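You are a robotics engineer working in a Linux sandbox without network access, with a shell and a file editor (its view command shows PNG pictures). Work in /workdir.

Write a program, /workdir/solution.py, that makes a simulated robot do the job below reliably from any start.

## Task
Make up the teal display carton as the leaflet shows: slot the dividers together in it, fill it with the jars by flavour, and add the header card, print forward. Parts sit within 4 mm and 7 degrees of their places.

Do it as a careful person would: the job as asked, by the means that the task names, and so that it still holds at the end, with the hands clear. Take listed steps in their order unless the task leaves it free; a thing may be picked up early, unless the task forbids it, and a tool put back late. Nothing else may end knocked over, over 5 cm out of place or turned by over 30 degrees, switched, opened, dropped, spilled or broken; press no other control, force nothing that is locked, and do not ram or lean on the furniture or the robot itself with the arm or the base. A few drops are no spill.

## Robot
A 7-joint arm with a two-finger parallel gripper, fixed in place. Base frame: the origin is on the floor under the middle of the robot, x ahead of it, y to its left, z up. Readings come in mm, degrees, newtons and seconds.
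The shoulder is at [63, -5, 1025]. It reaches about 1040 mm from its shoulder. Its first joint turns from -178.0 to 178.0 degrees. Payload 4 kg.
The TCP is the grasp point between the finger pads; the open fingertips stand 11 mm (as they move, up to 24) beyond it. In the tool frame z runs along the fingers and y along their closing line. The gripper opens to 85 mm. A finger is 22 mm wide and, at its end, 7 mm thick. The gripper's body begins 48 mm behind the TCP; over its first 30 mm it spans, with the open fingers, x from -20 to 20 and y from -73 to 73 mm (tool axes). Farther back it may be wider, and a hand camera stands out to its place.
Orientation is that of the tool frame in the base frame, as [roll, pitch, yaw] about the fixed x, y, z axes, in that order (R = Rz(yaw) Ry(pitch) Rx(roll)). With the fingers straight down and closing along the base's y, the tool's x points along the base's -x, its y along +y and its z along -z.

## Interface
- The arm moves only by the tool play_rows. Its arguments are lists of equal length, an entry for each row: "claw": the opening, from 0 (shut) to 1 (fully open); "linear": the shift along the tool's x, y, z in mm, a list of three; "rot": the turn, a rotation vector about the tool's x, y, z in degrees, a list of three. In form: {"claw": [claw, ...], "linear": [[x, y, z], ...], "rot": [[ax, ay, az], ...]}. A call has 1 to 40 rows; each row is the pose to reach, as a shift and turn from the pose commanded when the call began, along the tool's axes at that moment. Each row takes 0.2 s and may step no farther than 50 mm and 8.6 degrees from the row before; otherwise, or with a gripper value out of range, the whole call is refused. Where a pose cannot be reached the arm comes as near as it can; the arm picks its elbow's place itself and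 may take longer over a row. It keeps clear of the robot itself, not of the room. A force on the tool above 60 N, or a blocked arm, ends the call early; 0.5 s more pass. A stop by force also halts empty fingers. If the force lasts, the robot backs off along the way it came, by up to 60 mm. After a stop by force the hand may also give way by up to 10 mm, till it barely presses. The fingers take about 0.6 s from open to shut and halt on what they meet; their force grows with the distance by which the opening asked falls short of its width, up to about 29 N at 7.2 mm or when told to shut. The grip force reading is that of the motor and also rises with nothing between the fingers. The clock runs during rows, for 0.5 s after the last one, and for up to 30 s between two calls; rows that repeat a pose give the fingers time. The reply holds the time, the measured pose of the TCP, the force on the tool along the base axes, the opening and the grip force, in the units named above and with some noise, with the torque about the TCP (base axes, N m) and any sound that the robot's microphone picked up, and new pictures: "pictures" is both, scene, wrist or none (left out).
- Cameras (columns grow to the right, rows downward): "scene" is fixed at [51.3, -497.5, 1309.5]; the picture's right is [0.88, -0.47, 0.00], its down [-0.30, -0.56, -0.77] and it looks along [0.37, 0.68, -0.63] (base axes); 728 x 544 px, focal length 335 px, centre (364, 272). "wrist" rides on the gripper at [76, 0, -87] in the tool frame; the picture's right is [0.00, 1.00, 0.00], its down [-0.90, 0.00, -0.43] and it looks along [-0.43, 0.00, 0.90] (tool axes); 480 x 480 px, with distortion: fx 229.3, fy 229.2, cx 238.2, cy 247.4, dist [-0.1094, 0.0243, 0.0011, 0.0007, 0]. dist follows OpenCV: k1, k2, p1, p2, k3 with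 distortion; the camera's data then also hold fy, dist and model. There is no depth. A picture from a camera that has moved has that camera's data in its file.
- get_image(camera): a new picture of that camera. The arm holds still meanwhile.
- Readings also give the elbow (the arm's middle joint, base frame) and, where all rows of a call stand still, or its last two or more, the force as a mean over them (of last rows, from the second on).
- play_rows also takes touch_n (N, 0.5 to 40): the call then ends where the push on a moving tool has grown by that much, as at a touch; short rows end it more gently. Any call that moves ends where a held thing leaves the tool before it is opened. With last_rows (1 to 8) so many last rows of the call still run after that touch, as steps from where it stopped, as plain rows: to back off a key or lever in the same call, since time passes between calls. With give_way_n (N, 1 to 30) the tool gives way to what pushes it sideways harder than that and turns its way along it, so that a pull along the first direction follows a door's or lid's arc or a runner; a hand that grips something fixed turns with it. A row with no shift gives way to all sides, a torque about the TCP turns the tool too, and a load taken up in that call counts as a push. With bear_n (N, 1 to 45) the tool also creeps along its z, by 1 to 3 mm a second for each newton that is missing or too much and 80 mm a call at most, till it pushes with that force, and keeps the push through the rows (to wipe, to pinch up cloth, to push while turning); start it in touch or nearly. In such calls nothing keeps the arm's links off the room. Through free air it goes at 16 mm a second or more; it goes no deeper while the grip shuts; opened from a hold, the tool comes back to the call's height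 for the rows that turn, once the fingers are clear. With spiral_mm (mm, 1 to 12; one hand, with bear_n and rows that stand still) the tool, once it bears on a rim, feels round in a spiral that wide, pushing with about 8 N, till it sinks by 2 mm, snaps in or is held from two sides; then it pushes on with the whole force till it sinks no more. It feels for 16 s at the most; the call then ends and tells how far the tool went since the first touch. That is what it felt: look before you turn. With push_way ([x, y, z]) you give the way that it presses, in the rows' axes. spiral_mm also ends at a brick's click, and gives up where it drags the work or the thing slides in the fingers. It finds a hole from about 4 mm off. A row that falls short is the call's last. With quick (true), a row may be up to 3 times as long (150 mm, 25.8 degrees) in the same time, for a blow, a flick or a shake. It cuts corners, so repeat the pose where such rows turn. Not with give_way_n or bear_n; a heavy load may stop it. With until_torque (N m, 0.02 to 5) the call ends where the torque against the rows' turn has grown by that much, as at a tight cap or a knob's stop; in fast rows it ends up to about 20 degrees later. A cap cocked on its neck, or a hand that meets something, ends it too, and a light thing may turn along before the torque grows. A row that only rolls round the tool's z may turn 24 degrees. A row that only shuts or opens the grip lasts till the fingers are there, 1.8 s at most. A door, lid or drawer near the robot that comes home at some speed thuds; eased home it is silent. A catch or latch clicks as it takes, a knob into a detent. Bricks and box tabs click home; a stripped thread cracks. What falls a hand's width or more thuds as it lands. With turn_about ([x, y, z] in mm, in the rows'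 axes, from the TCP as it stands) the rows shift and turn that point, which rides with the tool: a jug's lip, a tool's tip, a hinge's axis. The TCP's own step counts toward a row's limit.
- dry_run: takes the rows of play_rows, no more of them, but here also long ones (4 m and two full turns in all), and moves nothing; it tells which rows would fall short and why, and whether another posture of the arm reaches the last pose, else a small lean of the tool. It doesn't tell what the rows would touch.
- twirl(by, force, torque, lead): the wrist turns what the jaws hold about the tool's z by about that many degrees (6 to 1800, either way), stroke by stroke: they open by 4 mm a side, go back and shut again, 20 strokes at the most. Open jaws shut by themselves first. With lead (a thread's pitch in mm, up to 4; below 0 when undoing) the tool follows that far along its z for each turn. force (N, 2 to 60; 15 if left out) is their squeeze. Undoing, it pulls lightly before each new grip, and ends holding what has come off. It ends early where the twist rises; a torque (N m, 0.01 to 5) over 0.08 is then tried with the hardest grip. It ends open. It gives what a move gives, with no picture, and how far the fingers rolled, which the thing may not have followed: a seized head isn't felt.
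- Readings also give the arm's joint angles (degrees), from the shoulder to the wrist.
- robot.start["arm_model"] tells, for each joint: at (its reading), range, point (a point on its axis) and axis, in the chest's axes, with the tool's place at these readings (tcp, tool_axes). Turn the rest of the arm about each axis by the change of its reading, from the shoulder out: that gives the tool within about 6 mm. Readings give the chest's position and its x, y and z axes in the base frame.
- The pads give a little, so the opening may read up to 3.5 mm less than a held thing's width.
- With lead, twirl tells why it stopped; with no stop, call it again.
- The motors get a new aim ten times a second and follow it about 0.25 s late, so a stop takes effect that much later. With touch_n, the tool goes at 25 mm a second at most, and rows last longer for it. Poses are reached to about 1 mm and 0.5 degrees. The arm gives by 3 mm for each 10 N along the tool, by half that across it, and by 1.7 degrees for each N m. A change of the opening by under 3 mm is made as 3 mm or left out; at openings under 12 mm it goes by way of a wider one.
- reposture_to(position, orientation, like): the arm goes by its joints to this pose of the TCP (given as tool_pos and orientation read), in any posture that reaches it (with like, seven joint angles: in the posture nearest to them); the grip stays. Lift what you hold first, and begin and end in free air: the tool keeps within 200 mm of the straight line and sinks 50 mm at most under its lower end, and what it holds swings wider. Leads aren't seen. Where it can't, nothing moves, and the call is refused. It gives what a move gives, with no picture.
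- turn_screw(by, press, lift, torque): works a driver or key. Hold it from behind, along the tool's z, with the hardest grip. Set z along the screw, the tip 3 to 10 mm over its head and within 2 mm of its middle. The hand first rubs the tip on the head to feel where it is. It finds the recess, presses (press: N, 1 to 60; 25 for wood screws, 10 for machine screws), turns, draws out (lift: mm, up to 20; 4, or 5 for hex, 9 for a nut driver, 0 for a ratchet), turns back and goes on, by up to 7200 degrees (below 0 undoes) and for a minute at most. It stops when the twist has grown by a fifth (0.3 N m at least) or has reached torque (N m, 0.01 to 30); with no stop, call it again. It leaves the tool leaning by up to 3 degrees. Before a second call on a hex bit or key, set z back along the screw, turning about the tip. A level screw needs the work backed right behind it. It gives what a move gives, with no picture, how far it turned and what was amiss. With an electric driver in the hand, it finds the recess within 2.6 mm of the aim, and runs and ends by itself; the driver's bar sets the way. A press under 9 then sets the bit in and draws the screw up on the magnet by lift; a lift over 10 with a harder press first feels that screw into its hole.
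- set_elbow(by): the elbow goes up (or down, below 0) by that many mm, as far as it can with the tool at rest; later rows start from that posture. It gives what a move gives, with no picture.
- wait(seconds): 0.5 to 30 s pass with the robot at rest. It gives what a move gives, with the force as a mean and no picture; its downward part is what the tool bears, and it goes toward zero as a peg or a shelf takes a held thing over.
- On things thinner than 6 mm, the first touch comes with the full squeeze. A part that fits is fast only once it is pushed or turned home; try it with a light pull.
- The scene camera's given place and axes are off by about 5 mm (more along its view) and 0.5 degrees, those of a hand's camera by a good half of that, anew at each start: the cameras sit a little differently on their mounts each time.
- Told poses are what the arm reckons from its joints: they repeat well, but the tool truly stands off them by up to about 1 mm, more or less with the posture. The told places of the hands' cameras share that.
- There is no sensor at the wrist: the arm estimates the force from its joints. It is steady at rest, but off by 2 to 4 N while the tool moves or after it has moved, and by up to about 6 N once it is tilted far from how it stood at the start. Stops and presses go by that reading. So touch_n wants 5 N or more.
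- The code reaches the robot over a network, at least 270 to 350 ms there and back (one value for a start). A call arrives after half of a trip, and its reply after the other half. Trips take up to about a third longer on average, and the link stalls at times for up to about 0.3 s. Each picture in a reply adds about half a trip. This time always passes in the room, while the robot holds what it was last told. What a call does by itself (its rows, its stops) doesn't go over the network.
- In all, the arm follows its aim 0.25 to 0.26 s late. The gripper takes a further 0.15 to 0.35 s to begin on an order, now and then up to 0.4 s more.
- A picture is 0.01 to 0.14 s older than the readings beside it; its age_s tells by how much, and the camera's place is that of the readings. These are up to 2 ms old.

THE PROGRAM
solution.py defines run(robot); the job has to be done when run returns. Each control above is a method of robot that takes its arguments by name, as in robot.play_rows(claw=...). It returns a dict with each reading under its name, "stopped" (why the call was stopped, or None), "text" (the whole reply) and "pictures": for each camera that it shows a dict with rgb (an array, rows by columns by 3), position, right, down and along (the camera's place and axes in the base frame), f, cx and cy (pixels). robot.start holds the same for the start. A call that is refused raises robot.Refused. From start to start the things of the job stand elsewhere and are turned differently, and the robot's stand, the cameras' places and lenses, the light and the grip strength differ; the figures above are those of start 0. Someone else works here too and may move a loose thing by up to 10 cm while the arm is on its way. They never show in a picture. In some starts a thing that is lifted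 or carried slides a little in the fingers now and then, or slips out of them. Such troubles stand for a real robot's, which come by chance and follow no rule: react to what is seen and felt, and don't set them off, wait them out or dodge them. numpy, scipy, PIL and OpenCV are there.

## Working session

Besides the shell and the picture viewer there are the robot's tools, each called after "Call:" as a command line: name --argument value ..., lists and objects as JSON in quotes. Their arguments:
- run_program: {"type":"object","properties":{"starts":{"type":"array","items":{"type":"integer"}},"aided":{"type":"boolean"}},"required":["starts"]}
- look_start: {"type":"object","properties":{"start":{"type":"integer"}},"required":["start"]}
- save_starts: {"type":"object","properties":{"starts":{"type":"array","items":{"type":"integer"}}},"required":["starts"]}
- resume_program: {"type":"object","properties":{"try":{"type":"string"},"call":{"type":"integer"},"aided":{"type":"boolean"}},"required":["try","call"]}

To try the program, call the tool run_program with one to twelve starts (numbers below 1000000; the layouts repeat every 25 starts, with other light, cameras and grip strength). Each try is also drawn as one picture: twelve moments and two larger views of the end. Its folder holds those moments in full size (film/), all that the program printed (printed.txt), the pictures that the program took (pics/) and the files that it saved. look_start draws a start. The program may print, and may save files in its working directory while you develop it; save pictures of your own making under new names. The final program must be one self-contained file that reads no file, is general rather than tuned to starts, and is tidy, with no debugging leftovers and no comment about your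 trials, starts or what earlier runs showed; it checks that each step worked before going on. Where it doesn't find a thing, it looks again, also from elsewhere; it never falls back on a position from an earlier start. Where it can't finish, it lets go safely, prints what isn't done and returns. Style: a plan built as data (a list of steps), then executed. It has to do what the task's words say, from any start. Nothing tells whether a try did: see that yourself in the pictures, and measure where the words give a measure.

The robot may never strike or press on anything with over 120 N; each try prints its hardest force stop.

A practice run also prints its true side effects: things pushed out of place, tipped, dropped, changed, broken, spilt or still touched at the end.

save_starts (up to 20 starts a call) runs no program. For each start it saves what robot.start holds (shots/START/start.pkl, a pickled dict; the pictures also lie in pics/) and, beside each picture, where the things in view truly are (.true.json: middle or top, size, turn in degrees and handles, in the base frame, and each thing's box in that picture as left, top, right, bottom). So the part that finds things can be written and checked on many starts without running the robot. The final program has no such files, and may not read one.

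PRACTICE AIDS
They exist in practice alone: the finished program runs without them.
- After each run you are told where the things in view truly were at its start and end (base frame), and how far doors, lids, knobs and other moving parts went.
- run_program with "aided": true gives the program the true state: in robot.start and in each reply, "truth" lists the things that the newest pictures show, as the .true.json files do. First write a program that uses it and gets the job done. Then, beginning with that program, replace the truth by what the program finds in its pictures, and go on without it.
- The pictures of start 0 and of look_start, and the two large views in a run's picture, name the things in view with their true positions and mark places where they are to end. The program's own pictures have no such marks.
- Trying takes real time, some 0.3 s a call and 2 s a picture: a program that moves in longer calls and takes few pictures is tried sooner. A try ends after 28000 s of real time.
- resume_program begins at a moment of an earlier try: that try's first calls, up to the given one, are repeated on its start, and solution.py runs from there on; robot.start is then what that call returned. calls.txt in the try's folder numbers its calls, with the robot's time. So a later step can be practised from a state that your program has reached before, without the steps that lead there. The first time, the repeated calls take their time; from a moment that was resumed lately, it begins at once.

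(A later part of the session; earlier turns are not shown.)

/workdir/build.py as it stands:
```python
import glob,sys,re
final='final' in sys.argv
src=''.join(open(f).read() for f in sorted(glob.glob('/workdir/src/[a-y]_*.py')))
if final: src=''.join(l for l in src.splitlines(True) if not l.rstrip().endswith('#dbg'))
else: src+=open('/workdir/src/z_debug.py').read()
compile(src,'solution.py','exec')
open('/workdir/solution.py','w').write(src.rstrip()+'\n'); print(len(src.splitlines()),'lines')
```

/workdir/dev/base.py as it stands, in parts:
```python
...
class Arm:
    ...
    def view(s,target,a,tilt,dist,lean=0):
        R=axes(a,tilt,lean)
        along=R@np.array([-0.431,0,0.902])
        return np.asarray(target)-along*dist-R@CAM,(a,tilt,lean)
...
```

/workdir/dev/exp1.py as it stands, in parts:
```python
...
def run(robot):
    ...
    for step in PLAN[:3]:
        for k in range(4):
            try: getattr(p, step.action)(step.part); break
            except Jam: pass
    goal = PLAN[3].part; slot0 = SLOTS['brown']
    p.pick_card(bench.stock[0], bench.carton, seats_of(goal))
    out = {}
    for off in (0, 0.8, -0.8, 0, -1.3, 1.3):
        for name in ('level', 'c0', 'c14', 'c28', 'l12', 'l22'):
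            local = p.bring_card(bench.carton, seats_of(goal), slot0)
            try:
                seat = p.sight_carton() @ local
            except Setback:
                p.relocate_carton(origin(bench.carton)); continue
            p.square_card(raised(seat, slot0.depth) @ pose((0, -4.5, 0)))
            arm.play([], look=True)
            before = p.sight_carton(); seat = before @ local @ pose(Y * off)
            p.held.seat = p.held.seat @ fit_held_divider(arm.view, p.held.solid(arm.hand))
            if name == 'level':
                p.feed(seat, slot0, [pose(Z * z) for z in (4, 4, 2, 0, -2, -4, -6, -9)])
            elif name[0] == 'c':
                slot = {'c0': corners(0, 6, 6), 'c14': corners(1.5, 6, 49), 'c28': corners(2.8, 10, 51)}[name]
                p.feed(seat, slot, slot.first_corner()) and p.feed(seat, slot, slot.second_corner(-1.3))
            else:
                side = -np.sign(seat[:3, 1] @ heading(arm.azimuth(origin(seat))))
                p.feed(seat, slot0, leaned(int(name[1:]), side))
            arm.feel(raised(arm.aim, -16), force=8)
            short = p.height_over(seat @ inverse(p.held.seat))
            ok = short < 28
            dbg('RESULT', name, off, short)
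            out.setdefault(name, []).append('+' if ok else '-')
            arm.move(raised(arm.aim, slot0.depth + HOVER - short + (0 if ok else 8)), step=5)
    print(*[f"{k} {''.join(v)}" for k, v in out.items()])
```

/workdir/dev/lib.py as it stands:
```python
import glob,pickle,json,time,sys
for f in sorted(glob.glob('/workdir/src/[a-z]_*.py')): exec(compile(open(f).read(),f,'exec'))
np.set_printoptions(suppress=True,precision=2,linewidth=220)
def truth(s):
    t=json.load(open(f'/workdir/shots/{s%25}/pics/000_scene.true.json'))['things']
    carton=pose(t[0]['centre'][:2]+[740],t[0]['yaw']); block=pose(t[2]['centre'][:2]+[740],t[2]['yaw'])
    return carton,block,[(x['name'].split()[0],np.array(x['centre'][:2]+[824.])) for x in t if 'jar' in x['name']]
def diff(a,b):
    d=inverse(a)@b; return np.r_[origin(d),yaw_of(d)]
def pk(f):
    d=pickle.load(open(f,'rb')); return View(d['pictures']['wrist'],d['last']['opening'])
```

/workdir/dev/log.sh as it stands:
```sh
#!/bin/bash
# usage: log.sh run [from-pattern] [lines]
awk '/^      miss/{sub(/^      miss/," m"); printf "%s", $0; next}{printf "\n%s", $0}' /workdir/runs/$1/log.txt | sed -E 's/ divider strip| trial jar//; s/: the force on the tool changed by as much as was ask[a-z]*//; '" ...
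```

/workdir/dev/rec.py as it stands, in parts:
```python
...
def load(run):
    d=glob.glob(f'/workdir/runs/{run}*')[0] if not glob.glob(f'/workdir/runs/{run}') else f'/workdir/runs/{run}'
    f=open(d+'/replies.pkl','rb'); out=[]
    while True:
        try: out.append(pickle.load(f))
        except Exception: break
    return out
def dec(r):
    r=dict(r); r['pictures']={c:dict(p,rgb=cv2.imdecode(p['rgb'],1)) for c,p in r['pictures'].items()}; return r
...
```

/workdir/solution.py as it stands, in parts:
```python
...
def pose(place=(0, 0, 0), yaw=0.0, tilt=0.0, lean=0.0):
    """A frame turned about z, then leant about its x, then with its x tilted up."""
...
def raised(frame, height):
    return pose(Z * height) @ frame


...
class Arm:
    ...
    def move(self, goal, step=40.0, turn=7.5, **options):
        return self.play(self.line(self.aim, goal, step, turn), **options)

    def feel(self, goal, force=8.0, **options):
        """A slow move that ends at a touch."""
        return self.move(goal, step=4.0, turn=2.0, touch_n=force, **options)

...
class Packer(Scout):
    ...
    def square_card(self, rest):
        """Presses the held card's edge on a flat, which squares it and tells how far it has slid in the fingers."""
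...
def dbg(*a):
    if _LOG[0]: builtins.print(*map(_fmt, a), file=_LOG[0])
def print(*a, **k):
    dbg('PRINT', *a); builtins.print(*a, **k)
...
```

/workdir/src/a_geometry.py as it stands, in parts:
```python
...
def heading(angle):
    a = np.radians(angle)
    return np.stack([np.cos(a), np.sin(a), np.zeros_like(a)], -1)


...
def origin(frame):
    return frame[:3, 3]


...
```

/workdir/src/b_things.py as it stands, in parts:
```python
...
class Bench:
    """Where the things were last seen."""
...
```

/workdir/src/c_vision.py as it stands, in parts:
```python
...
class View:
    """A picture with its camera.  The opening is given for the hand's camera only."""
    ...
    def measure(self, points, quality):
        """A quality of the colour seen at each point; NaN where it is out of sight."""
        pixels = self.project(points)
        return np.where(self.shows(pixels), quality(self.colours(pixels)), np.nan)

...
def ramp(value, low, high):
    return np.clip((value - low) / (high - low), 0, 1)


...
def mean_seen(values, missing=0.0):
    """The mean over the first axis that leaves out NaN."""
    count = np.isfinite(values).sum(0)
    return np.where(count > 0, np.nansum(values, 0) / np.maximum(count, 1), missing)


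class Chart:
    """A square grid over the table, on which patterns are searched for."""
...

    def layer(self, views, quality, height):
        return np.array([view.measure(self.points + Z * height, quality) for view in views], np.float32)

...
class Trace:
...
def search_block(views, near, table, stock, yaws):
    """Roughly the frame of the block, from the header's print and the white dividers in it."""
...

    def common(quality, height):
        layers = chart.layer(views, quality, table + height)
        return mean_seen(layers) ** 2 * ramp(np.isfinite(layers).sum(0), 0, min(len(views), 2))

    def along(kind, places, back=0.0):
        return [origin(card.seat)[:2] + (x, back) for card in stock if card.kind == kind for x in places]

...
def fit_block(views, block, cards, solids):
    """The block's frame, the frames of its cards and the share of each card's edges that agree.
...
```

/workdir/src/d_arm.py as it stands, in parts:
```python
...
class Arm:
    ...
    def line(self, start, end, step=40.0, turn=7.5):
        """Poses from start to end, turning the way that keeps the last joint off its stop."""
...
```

```bash
cd /workdir/dev && cat > t8.py <<'E'
import rec,re,numpy as np,sys
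for s in (15,5,4,2,6,7,8,9,11,14):
    run=f'014_start{s}'; R=rec.load(run); txt=open(f'/workdir/runs/{run}/log.txt').read()
    out=[]
    for m in re.finditer(r'HELD (brown|white|header)(.*?)(slot_in short (\S+)|PRINT)',txt,re.S):
        ns=[int(n) for n in re.findall(r'#(\d+) play_ \d+ T',m.group(2).split('squared')[-1])]
        n0=int(re.findall(r'#(\d+)',txt[:m.start()])[-1]); f0=R[n0][2]['wrist_force'][2]; t0=np.array(R[n0][2]['ft_torque'])
        ns=[n for n in ns if len(R[n][1]['claw'])<40][:2]
        out.append(m.group(1)[0]+' '+','.join(f"{R[n][2]['wrist_force'][2]-f0:.1f}/{np.linalg.norm((R[n][2]['ft_torque']-t0)[:2]):.1f}" for n in ns)+('' if m.group(4) and float(m.group(4))<3 else ' X'))
    print(s,' | '.join(out))
E
python3 t8.py; cd ..; python3 - <<'E'
s=open('dev/exp1.py').read()
a=s.index("            arm.feel(raised(arm.aim, -16)"); b=s.index("    print(*[")
s=s[:a]+'''            t = arm.reply.get('truth') or []
            t = t.get('things', []) if isinstance(t, dict) else t
            me = max((x for x in t if 'brown' in x['name']), key=lambda x: x['centre'][2])
            ok = me['centre'][2] < 813 and me['tilt'] < 2
            dbg('RESULT', name, off, me['centre'][2], me['tilt'], arm.reply['wrist_force'][2])
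            out.setdefault(name, []).append('+' if ok else '-')
            arm.move(raised(arm.aim, 28), step=5)
'''+s[b:]
s=s.replace("('level', 'c0', 'c14', 'c28', 'l12', 'l22')","('c0', 'c14', 'c28', 'l22', 'l30')")
s=s.replace("p.square_card(raised(seat, slot0.depth) @ pose((0, -4.5, 0)))","""try: p.square_card(raised(seat, slot0.depth) @ pose((0, -4.5, 0)))
            except Setback: print(out); return""")
open('dev/exp1.py','w').write(s)
E
python3 build.py; cat dev/exp1.py >> solution.py
```

```text
15 b 0.4/0.4,2.3/0.4 | b 0.3/0.1,8.3/0.8 X | b -0.6/0.2,7.5/0.7 X | b 5.4/0.4,2.3/0.1 X | b -0.5/0.2,-1.2/0.1 | w -0.5/0.1,1.7/0.1 | h 0.4/0.2,-1.2/0.5 | w -0.8/0.2,-0.1/0.2 | h 0.9/0.5 X | h 1.6/0.2 X | h -0.9/0.3 X | h -1.7/0.2 X
5 b 0.2/0.2,1.2/0.3 | b 1.6/0.1,-0.2/0.3 | w 0.1/0.2,-0.4/0.2 | h -0.3/0.2,-0.3/0.2 | w 1.2/0.3,1.1/0.3 | h 0.1/0.2,-1.0/0.3
4 b -0.2/0.3,4.0/0.2 | b 0.8/0.4,-1.6/0.3 | w -2.8/0.3,-3.3/0.2 | h 1.4/0.1,-1.3/0.3 | w -0.7/0.4,0.8/0.2 | h 1.3/0.2,2.2/0.5
2 b -0.2/0.2,0.0/0.4 | b 0.4/0.3,-0.9/0.2 | w -3.4/0.3,0.3/0.1 | h -0.1/0.4,1.2/0.3 | w -0.3/0.1,0.5/0.3 | h -0.3/0.2,-0.1/0.2
6 b 0.0/0.1,-0.3/0.3 | b 7.4/0.6,6.6/0.4 X | b -2.4/0.2,-1.7/0.1 | w -1.6/0.1,-0.1/0.2 | h 1.2/0.2,0.8/0.1 | w 0.1/0.3,0.4/0.2 | h 11.9/0.3 X | h -1.5/0.2,-1.6/0.2
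7 b -1.0/0.4,0.3/0.3 | b -2.5/0.2,-1.4/0.1 | w 0.1/0.3,-0.9/0.2 | h -0.6/0.1,1.4/0.2 | w 1.1/0.2,1.4/0.1 | h 1.6/0.3,0.3/0.3
8 b -0.2/0.4,0.8/0.3 | b -0.3/0.7,1.6/0.3 | w -3.4/0.2,-0.4/0.0 | h -0.1/0.3,-0.1/0.2 | w -0.9/0.5,-0.6/0.2 | h 10.1/0.4 X | h -1.8/0.6,-0.2/0.3
9 b 0.3/0.2,1.4/0.1 | b 4.8/0.7,15.2/0.2 X | b 2.2/0.5,-0.7/0.1 | w 0.1/0.1,0.9/0.1 | h 1.2/0.3,1.3/0.3 | w -0.7/0.2,0.4/0.3 | h 0.4/0.4,0.8/0.6
11 b -0.4/0.5,1.2/0.2 | b -1.8/0.2,0.4/0.1 | w 0.4/0.5,1.2/0.1 | h 0.3/0.1,0.1/0.2 | w 0.0/0.2,0.0/0.1 | h  X | h  X | h 1.9/0.2,0.5/0.1
14 b -0.7/0.2,0.1/0.2 | b 0.4/0.0,-0.7/0.1 | w 0.5/0.4,0.3/0.3 | h 0.4/0.2,-0.6/0.2 | w 0.2/0.2,-0.2/0.3 X | w -0.7/0.1,-0.4/0.4 | h 1.3/0.4,1.2/0.0
1483 lines
```

Call:
run_program --starts '[15,9,6,11]' --aided true

```text
start 15: the program ran to its end; ended at 969 s after 268 calls; force stops 0; side effects: dm long1 is still touched; picture: runs/016_start15/film.png
truly, at the start (base frame, mm): display carton middle [563.0, -170.0, 767.0], turned -124.0 degrees; brown divider strip middle [665.0, 82.0, 771.0], turned -130.0 degrees; white divider strip middle [728.0, 29.0, 771.0], turned -130.0 degrees; brown divider strip middle [696.0, 56.0, 771.0], turned -130.0 degrees; white divider strip middle [759.0, 3.0, 771.0], turned -130.0 degrees; header card middle [789.0, -22.0, 821.0], turned -130.0 degrees; orange trial jar middle [674.0, 201.0, 782.0], turned 178.0 degrees; orange trial jar middle [465.0, -16.0, 782.0], turned -53.0 degrees; orange trial jar middle [424.0, -263.0, 782.0], turned -54.0 degrees; lemon trial jar middle [492.0, 67.0, 782.0], turned -34.0 degrees; lemon trial jar middle [337.0, -179.0, 782.0], turned -163.0 degrees; lemon trial jar middle [514.0, -347.0, 782.0], turned 53.0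 degrees; guava trial jar middle [590.0, 132.0, 782.0], turned 179.0 degrees; guava trial jar middle [384.0, -46.0, 782.0], turned -135.0 degrees; guava trial jar middle [301.0, -97.0, 782.0], turned -116.0 degrees; slotted block middle [730.0, 28.0, 751.0], turned -130.0 degrees
truly, at the end (base frame, mm): display carton middle [541.0, -158.0, 767.0], turned -122.0 degrees; brown divider strip middle [562.0, -171.0, 769.0], turned -122.0 degrees; white divider strip middle [728.0, 29.0, 771.0], turned -130.0 degrees; brown divider strip middle [514.0, -141.0, 837.0], turned -122.0 degrees; white divider strip middle [759.0, 3.0, 771.0], turned -130.0 degrees; header card middle [789.0, -22.0, 821.0], turned -130.0 degrees; orange trial jar middle [465.0, -16.0, 782.0], turned -53.0 degrees; orange trial jar middle [424.0, -263.0, 782.0], turned -54.0 degrees; lemon trial jar middle [492.0, 67.0, 782.0], turned -34.0 degrees; lemon trial jar middle [337.0, -179.0, 782.0], turned -163.0 degrees; lemon trial jar middle [514.0, -347.0, 782.0], turned 53.0 degrees; guava trial jar middle [384.0, -46.0, 782.0], turned -135.0 degrees; guava trial jar middle [301.0, -97.0, 782.0], turned -116.0 degrees; slotted block middle [730.0, 27.0, 751.0], turned -130.0 degrees; drink mix display leaflet middle [801.0, -296.0, 873.0], turned -130.0 degrees
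c0 -+-+-- c14 -+-+-+ c28 ++-+++ l22 ++---+ l30 ++---+

start 9: the program ran to its end; ended at 970 s after 267 calls; force stops 0; side effects: dm long1 is still touched; picture: runs/016_start9/film.png
truly, at the start (base frame, mm): display carton middle [614.0, -152.0, 767.0], turned -138.0 degrees; brown divider strip middle [692.0, 67.0, 771.0], turned -119.0 degrees; white divider strip middle [764.0, 28.0, 771.0], turned -119.0 degrees; brown divider strip middle [728.0, 47.0, 771.0], turned -119.0 degrees; white divider strip middle [800.0, 8.0, 771.0], turned -119.0 degrees; header card middle [834.0, -11.0, 821.0], turned -119.0 degrees; orange trial jar middle [692.0, 183.0, 782.0], turned -4.0 degrees; orange trial jar middle [454.0, -30.0, 782.0], turned 35.0 degrees; orange trial jar middle [493.0, -309.0, 782.0], turned 42.0 degrees; lemon trial jar middle [551.0, -5.0, 782.0], turned -29.0 degrees; lemon trial jar middle [391.0, -238.0, 782.0], turned 145.0 degrees; lemon trial jar middle [661.0, -325.0, 782.0], turned -137.0 degrees; guava trial jar middle [586.0, 70.0, 782.0], turned -36.0 degrees; guava trial jar middle [370.0, -123.0, 782.0], turned 20.0 degrees; guava trial jar middle [314.0, -196.0, 782.0], turned 155.0 degrees; slotted block middle [767.0, 26.0, 751.0], turned -119.0 degrees
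truly, at the end (base frame, mm): display carton middle [618.0, -121.0, 767.0], turned -138.0 degrees; brown divider strip middle [635.0, -139.0, 769.0], turned -138.0 degrees; white divider strip middle [765.0, 27.0, 771.0], turned -118.0 degrees; brown divider strip middle [597.0, -97.0, 837.0], turned -138.0 degrees; white divider strip middle [801.0, 7.0, 771.0], turned -118.0 degrees; header card middle [834.0, -10.0, 821.0], turned -118.0 degrees; orange trial jar middle [692.0, 183.0, 782.0], turned -4.0 degrees; orange trial jar middle [454.0, -30.0, 782.0], turned 35.0 degrees; orange trial jar middle [493.0, -309.0, 782.0], turned 42.0 degrees; lemon trial jar middle [551.0, -5.0, 782.0], turned -29.0 degrees; lemon trial jar middle [391.0, -238.0, 782.0], turned 145.0 degrees; lemon trial jar middle [661.0, -325.0, 782.0], turned -137.0 degrees; guava trial jar middle [586.0, 70.0, 782.0], turned -36.0 degrees; guava trial jar middle [370.0, -123.0, 782.0], turned 20.0 degrees; guava trial jar middle [314.0, -196.0, 782.0], turned 155.0 degrees; slotted block middle [768.0, 26.0, 751.0], turned -118.0 degrees
c0 +----- c14 ++-+-+ c28 +-++++ l22 ++-+-+ l30 ++++-+

start 6: the program ran to its end; ended at 973 s after 267 calls; force stops 0; side effects: dm long1 is still touched; picture: runs/016_start6/film.png
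truly, at the start (base frame, mm): display carton middle [607.0, -184.0, 767.0], turned 56.0 degrees; brown divider strip middle [700.0, 26.0, 771.0], turned -107.0 degrees; white divider strip middle [779.0, 3.0, 771.0], turned -107.0 degrees; brown divider strip middle [740.0, 14.0, 771.0], turned -107.0 degrees; white divider strip middle [818.0, -9.0, 771.0], turned -107.0 degrees; header card middle [856.0, -20.0, 821.0], turned -107.0 degrees; orange trial jar middle [707.0, 184.0, 782.0], turned 41.0 degrees; orange trial jar middle [466.0, -27.0, 782.0], turned -58.0 degrees; orange trial jar middle [422.0, -274.0, 782.0], turned 173.0 degrees; lemon trial jar middle [514.0, 38.0, 782.0], turned -142.0 degrees; lemon trial jar middle [295.0, -220.0, 782.0], turned 66.0 degrees; lemon trial jar middle [504.0, -349.0, 782.0], turned -147.0 degrees; guava trial jar middle [592.0, 104.0, 782.0], turned 103.0 degrees; guava trial jar middle [437.0, -119.0, 782.0], turned -57.0 degrees; guava trial jar middle [336.0, -153.0, 782.0], turned -35.0 degrees; slotted block middle [782.0, 2.0, 751.0], turned -107.0 degrees
truly, at the end (base frame, mm): display carton middle [599.0, -173.0, 767.0], turned 61.0 degrees; brown divider strip middle [578.0, -161.0, 769.0], turned -119.0 degrees; white divider strip middle [779.0, 3.0, 771.0], turned -106.0 degrees; brown divider strip middle [628.0, -189.0, 837.0], turned -119.0 degrees; white divider strip middle [818.0, -9.0, 771.0], turned -106.0 degrees; header card middle [859.0, -21.0, 821.0], turned -106.0 degrees; orange trial jar middle [707.0, 184.0, 782.0], turned 41.0 degrees; orange trial jar middle [466.0, -27.0, 782.0], turned -58.0 degrees; orange trial jar middle [422.0, -274.0, 782.0], turned 173.0 degrees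; lemon trial jar middle [514.0, 38.0, 782.0], turned -142.0 degrees; lemon trial jar middle [295.0, -220.0, 782.0], turned 66.0 degrees; lemon trial jar middle [504.0, -349.0, 782.0], turned -147.0 degrees; guava trial jar middle [623.0, 11.0, 782.0], turned 104.0 degrees; guava trial jar middle [437.0, -119.0, 782.0], turned -57.0 degrees; guava trial jar middle [336.0, -153.0, 782.0], turned -35.0 degrees; drink mix display leaflet middle [859.0, -259.0, 873.0], turned -138.0 degrees
c0 ------ c14 ++++-+ c28 ++++-+ l22 ++-+-+ l30 ++-+-+

start 11: the program crashed; ended at 406 s after 112 calls; force stops 0; side effects: none; picture: runs/016_start11/film.png
truly, at the start (base frame, mm): display carton middle [609.0, -184.0, 767.0], turned -138.0 degrees; brown divider strip middle [734.0, 3.0, 771.0], turned -144.0 degrees; white divider strip middle [782.0, -64.0, 771.0], turned -144.0 degrees; brown divider strip middle [758.0, -30.0, 771.0], turned -144.0 degrees; white divider strip middle [806.0, -97.0, 771.0], turned -144.0 degrees; header card middle [829.0, -129.0, 821.0], turned -144.0 degrees; orange trial jar middle [759.0, 116.0, 782.0], turned -62.0 degrees; orange trial jar middle [488.0, -42.0, 782.0], turned -50.0 degrees; orange trial jar middle [456.0, -329.0, 782.0], turned -43.0 degrees; lemon trial jar middle [526.0, 37.0, 782.0], turned -32.0 degrees; lemon trial jar middle [394.0, -281.0, 782.0], turned -67.0 degrees; lemon trial jar middle [535.0, -393.0, 782.0], turned 2.0 degrees; guava trial jar middle [637.0, 43.0, 782.0], turned -22.0 degrees; guava trial jar middle [350.0, -96.0, 782.0], turned -156.0 degrees; guava trial jar middle [306.0, -231.0, 782.0], turned 169.0 degrees
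truly, at the end (base frame, mm): display carton middle [607.0, -174.0, 767.0], turned -138.0 degrees; brown divider strip middle [624.0, -192.0, 769.0], turned -138.0 degrees; white divider strip middle [783.0, -65.0, 771.0], turned -144.0 degrees; brown divider strip middle [585.0, -149.0, 769.0], turned -138.0 degrees; white divider strip middle [807.0, -98.0, 771.0], turned -144.0 degrees; header card middle [828.0, -128.0, 821.0], turned -144.0 degrees; orange trial jar middle [488.0, -42.0, 782.0], turned -50.0 degrees; orange trial jar middle [456.0, -329.0, 782.0], turned -43.0 degrees; lemon trial jar middle [526.0, 37.0, 782.0], turned -32.0 degrees; lemon trial jar middle [394.0, -281.0, 782.0], turned -67.0 degrees; lemon trial jar middle [535.0, -393.0, 782.0], turned 2.0 degrees; guava trial jar middle [637.0, 43.0, 782.0], turned -22.0 degrees; guava trial jar middle [350.0, -96.0, 782.0], turned -156.0 degrees; guava trial jar middle [306.0, -231.0, 782.0], turned 169.0 degrees; slotted block middle [785.0, -67.0, 751.0], turned -144.0 degrees; drink mix display leaflet middle [857.0, -337.0, 873.0], turned -141.0 degrees
Traceback (most recent call last):
  File "solution.py", line 1512, in run
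    local = p.bring_card(bench.carton, seats_of(goal), slot0)
  File "solution.py", line 1258, in bring_card
    self.travel(raised(holder @ grip.seat @ grip.hand, slot.depth + HOVER), look=True)
    ~~~~~~~~~~~^^^^^^^^^^^^^^^^^^^^^^^^^^^^^^^^^^^^^^^^^^^^^^^^^^^^^^^^^^^^^^^^^^^^^^^
  File "solution.py", line 1002, in travel
    self.check_hold()
    ~~~~~~~~~~~~~~~^^
  File "solution.py", line 1012, in check_hold
    raise Setback(f"the {name} has slipped out of the fingers")
<run_path>.Setback: the brown card has slipped out of the fingers
```

```bash
cd /workdir && for r in 012_start5 014_start5 014_start2 014_start11; do W=130 dev/log.sh $r | grep -B3 -A1 "held thing left" | grep -v "^grasp" | sed 's/play_//; s/      TRUE/   /; s/\.0\b//g'; done; for s in 10 13; do grep "note_\|calib" runs/014_start$s/log.txt | cut -c1-220 | sed -n '1,3p;$p'; done; python3 dev/rec.py 014_start10 3 1 11 12 13 014_start13:10 11 12
```

```text
  #136  17 T t428 [621.1 70.1 823.6] F [-0.4 0 0.9] op 70.40   m [-0.04 -0.64 0.49] [0.1 0 0]
  #137  2  t430 [620.8 70.3 823.5] F [-0.1 0.2 0.6] op 48.40   m [-0.31 -0.26 0.35] [0.08 -0 0]
  #138  15 P t432 [579.4 182.9 884.9] F [0.9 -2.9 -0.3] op 0.00 stopped in row 8: the held thing left the tool; the commanded
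    guava (558, 142, 782) -107.00 0 m [-104.68 84.68 -16.83] [-6.46 0.35 -29.88]
  #100  2  t374 [648.7 158.1 818.1] F [0.7 -1.2 -0.3] op 49.60  
    lemon (652, 160, 782) 45.00 0 m [-0.57 0.01 -0.04] [-0.12 0 -0.18]
  #101  16 P t376 [639.2 174.3 896.5] F [0.7 -1.7 0.4] op 0.00 stopped in row 5: the held thing left the tool; the commanded 
    lemon (653, 160, 782) 54.00 0 m [-8.68 -191.36 -24.55] [8.56 -0.1 40.12]
  #122  2  t445 [334.1 -158.1 818.1] F [-0.2 0.6 0.3] op 49.10  
    guava (333, -160, 782) 84.00 0 m [0.27 -0.19 -0.35] [0.05 0.02 -0.16]
  #123  28 P t447 [334.1 -158.1 922.3] F [-1.2 1.9 1.1] op 23.10 stopped in row 5: the held thing left the tool; the commande
    guava (327, -167, 782) 81.00 0 m [-179.94 141.61 38] [-25.8 -0.1 -122.95]
  #136  2  t494 [392.9 -283.3 817.5] F [0.4 1 2.3] op 49.90  
    lemon (394, -282, 782) -67.00 0 m [0.13 -0.11 -0.57] [0.04 -0.08 -0.08]
  #137  15 P t497 [518.3 -188.3 917.5] F [-0.9 0.9 2.5] op 5.30 stopped in row 10: the held thing left the tool; the commande
    lemon (476, -216, 782) -78.00 0 m [-54.36 -47.68 6.7] [1.67 0.21 6.97]
calibrated [2.84 -2.12 0.54] [-0.02 -0.16 -0.1] <604.2 -208.9 738.8|142.5 -0.0 0.0> 0.39 [0.82 0.94 0.9 0.82 0.8 0.87]
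note_block None
note_jars 0 l [518.  15.] o [484. -51.] l [ 404. -243.] g [ 410. -113.] g [576.  85.] g [ 326. -131.] o [ 476. -349.] l [ 580. -395.] o [620. 163.]
note_jars -1 l [518.  15.] l [ 404. -243.] o [484. -49.] g [576.  85.] g [ 410. -113.] o [ 476. -349.] g [ 324. -131.] l [ 580. -395.] o [620. 163.]
calibrated [1.81 -0.64 4.97] [-0.09 0.09 -0.17] <672.9 -154.0 739.5|-135.0 -0.0 0.0> 0.67 [0.81 0.91 1 0.98 0.97 1]
note_block <786.4 47.0 739.5|-158.5 -0.0 0.0> [0.89 0.81 0.77 0.75 0.71]
note_jars 1 l [ 411. -194.] l [ 597. -298.] o [ 489. -272.] g [ 461. -134.] l [575.  42.] o [531. -24.] g [625. 152.] o [747. 240.]
note_jars 1 l [ 597. -300.] l [ 411. -194.] l [573.  42.] o [531. -24.] o [ 489. -272.] g [ 461. -132.] g [625. 152.] o [749. 240.]
```

View /workdir/dev/m.png

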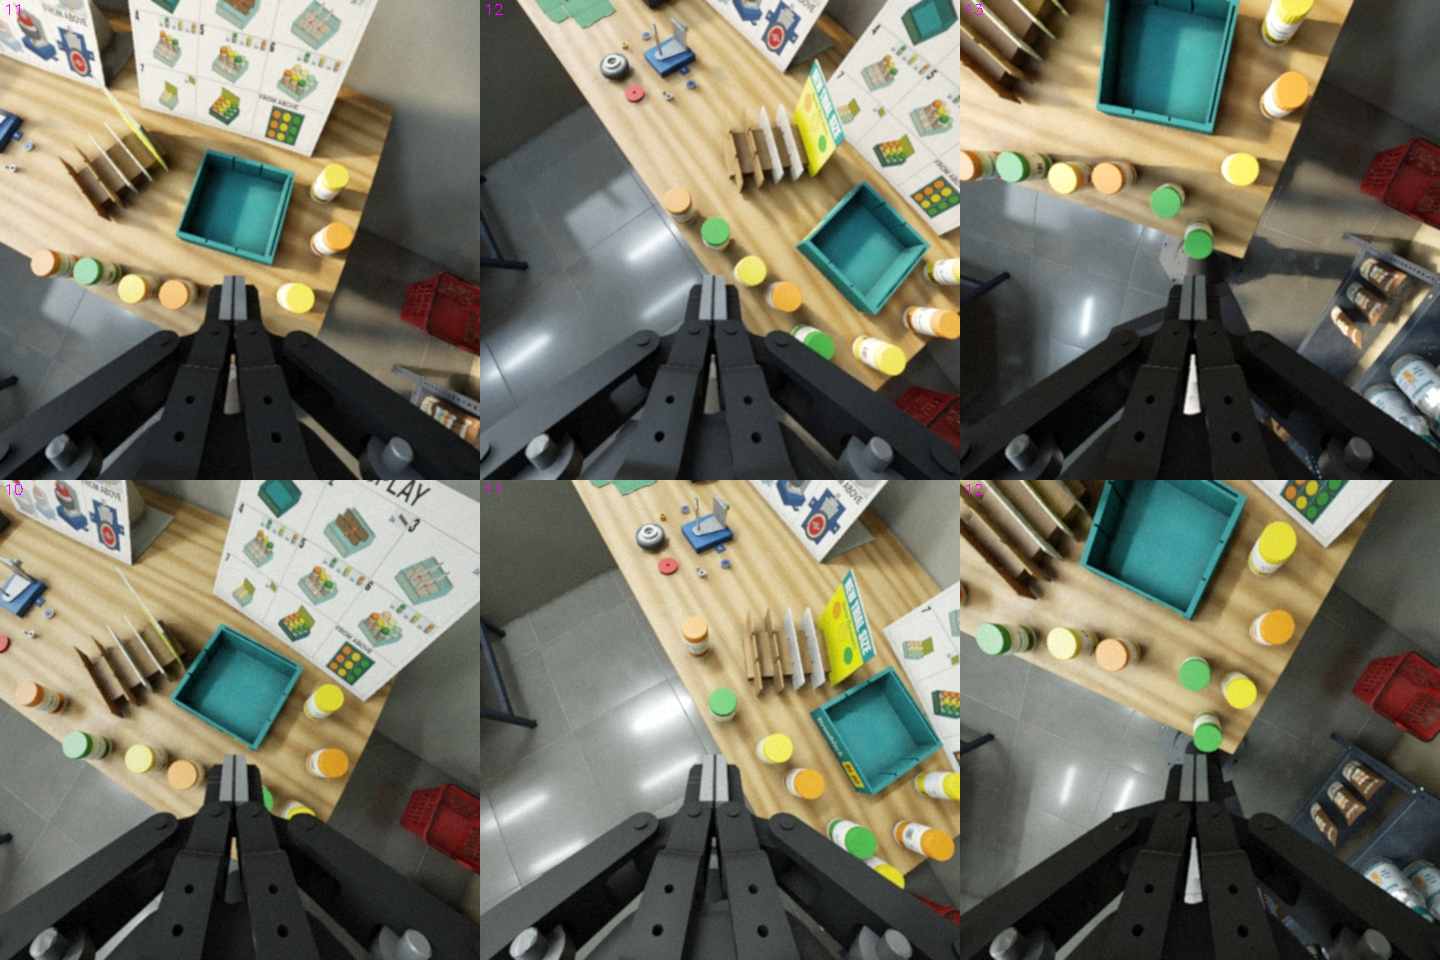

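```bash
cd /workdir && for r in 014_start15 014_start6 016_start6; do grep -n "=====\|TRUE guava" runs/$r/log.txt | cut -c1-90 | sed 's/ trial jar//; s/      TRUE//' | grep -B1 "guava (" | head -8; done; cat > dev/t9.py <<'E'
from lib import *
import rec,re
def survey(run):
    R=rec.load(run); txt=open(f'/workdir/runs/{run}/log.txt').read().split('===== find the cards')[1].split('=====')[0]
    return [View(rec.dec(R[int(n)][2])['pictures']['wrist'],R[int(n)][2]['opening']) for n in re.findall(r'#(\d+) play_ \d+ P',txt)]
RUNS=['013_start0','013_start1','013_start3','012_start12']+[f'014_start{s}' for s in (15,5,4,2,6,7,8,9,10,11,13,14)]
if __name__=='__main__':
  old=Chart.search; sc=[]
  def s(self,*a):
    r=old(self,*a); sc.append(r[0]); return r
  Chart.search=s
  for run in RUNS:
    V=survey(run)[:3]; c,b,j=truth(int(run.split('start')[1])); st=Bench().stock
    g=search_block(V,origin(c),739.5,st,np.arange(0,360,3))
    print(run,f'{sc[-1]:.2f}',None if g is None else (diff(b,g)[[0,1,3]],fit_block(V,g,st,[])[2].mean().round(2)))
E
python3 - <<'E'
def sub(f,a,b):
    s=open(f).read(); assert s.count(a)==1,(f,a,s.count(a)); open(f,'w').write(s.replace(a,b))
sub('/workdir/src/c_vision.py','''    def common(quality, height):
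        layers = chart.layer(views, quality, table + height)
        return mean_seen(layers) ** 2 * ramp(np.isfinite(layers).sum(0), 0, min(len(views), 2))
''','''    def common(quality, height):
        """Where views agree on a colour; a card that one of them shows edge on is but a thin line."""
        layers = np.nan_to_num([chart.layer(views, quality, table + height, shift) for shift in 2.2 * heading(np.arange(0, 360, 72))])
        best, second = np.sort(layers.max(0), 0)[:-3:-1]
        return best * (0.3 + 0.7 * second)
''')
sub('/workdir/src/c_vision.py','''    def layer(self, views, quality, height):
        return np.array([view.measure(self.points + Z * height, quality)''','''    def layer(self, views, quality, height, shift=0.0):
        return np.array([view.measure(self.points + Z * height + shift, quality)''')
E
cd dev; python3 t9.py
```

```text
13: guava (590.0, 132.0, 782.0) 179.00 0
14: guava (384.0, -46.0, 782.0) -135.00 0
15: guava (301.0, -97.0, 782.0) -116.00 0
--
45:===== slot in the back brown divider
47: guava (591.0, 185.0, 782.0) 176.00 0
--
482:===== put the guava jar in the back row
13: guava (592.0, 104.0, 782.0) 103.00 0
14: guava (437.0, -119.0, 782.0) -57.00 0
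15: guava (336.0, -153.0, 782.0) -35.00 0
--
45:===== slot in the back brown divider
47: guava (596.0, 25.0, 782.0) 100.00 0
--
375:===== put the orange jar in the back row
13: guava (592.0, 104.0, 782.0) 103.00 0
14: guava (437.0, -119.0, 782.0) -57.00 0
15: guava (336.0, -153.0, 782.0) -35.00 0
47: guava (623.0, 11.0, 782.0) 104.00 0
013_start0 2.64 (array([-2.98,  8.43,  1.  ]), np.float64(0.79))
013_start1 1.46 (array([ 1.94, -4.61,  1.  ]), np.float64(0.78))
013_start3 2.83 (array([-6.95,  3.12, -1.  ]), np.float64(0.71))
012_start12 3.03 (array([ 0.33, -0.95,  1.  ]), np.float64(0.76))
014_start15 2.71 (array([-0.77, -0.64,  1.  ]), np.float64(0.78))
014_start5 3.19 (array([-6.59,  4.96, -0.  ]), np.float64(0.68))
014_start4 2.73 (array([-7.51,  2.92, -0.  ]), np.float64(0.85))
014_start2 2.32 (array([-6.51, -2.76,  2.  ]), np.float64(0.62))
014_start6 2.98 (array([-5.21,  6.77, -1.  ]), np.float64(0.85))
014_start7 2.71 (array([5.  , 0.09, 4.  ]), np.float64(0.79))
014_start8 2.73 (array([ 3.89,  2.2 , -1.  ]), np.float64(0.8))
014_start9 2.54 (array([-2.42,  4.37,  2.  ]), np.float64(0.81))
014_start10 1.14 (array([-3.85, -1.79,  1.  ]), np.float64(0.56))
014_start11 2.74 (array([ 2.43, -1.76,  3.  ]), np.float64(0.53))
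014_start13 1.71 (array([-2.73, -4.31,  0.  ]), np.float64(0.67))
014_start14 2.70 (array([-6.43,  4.87,  0.  ]), np.float64(0.68))
```

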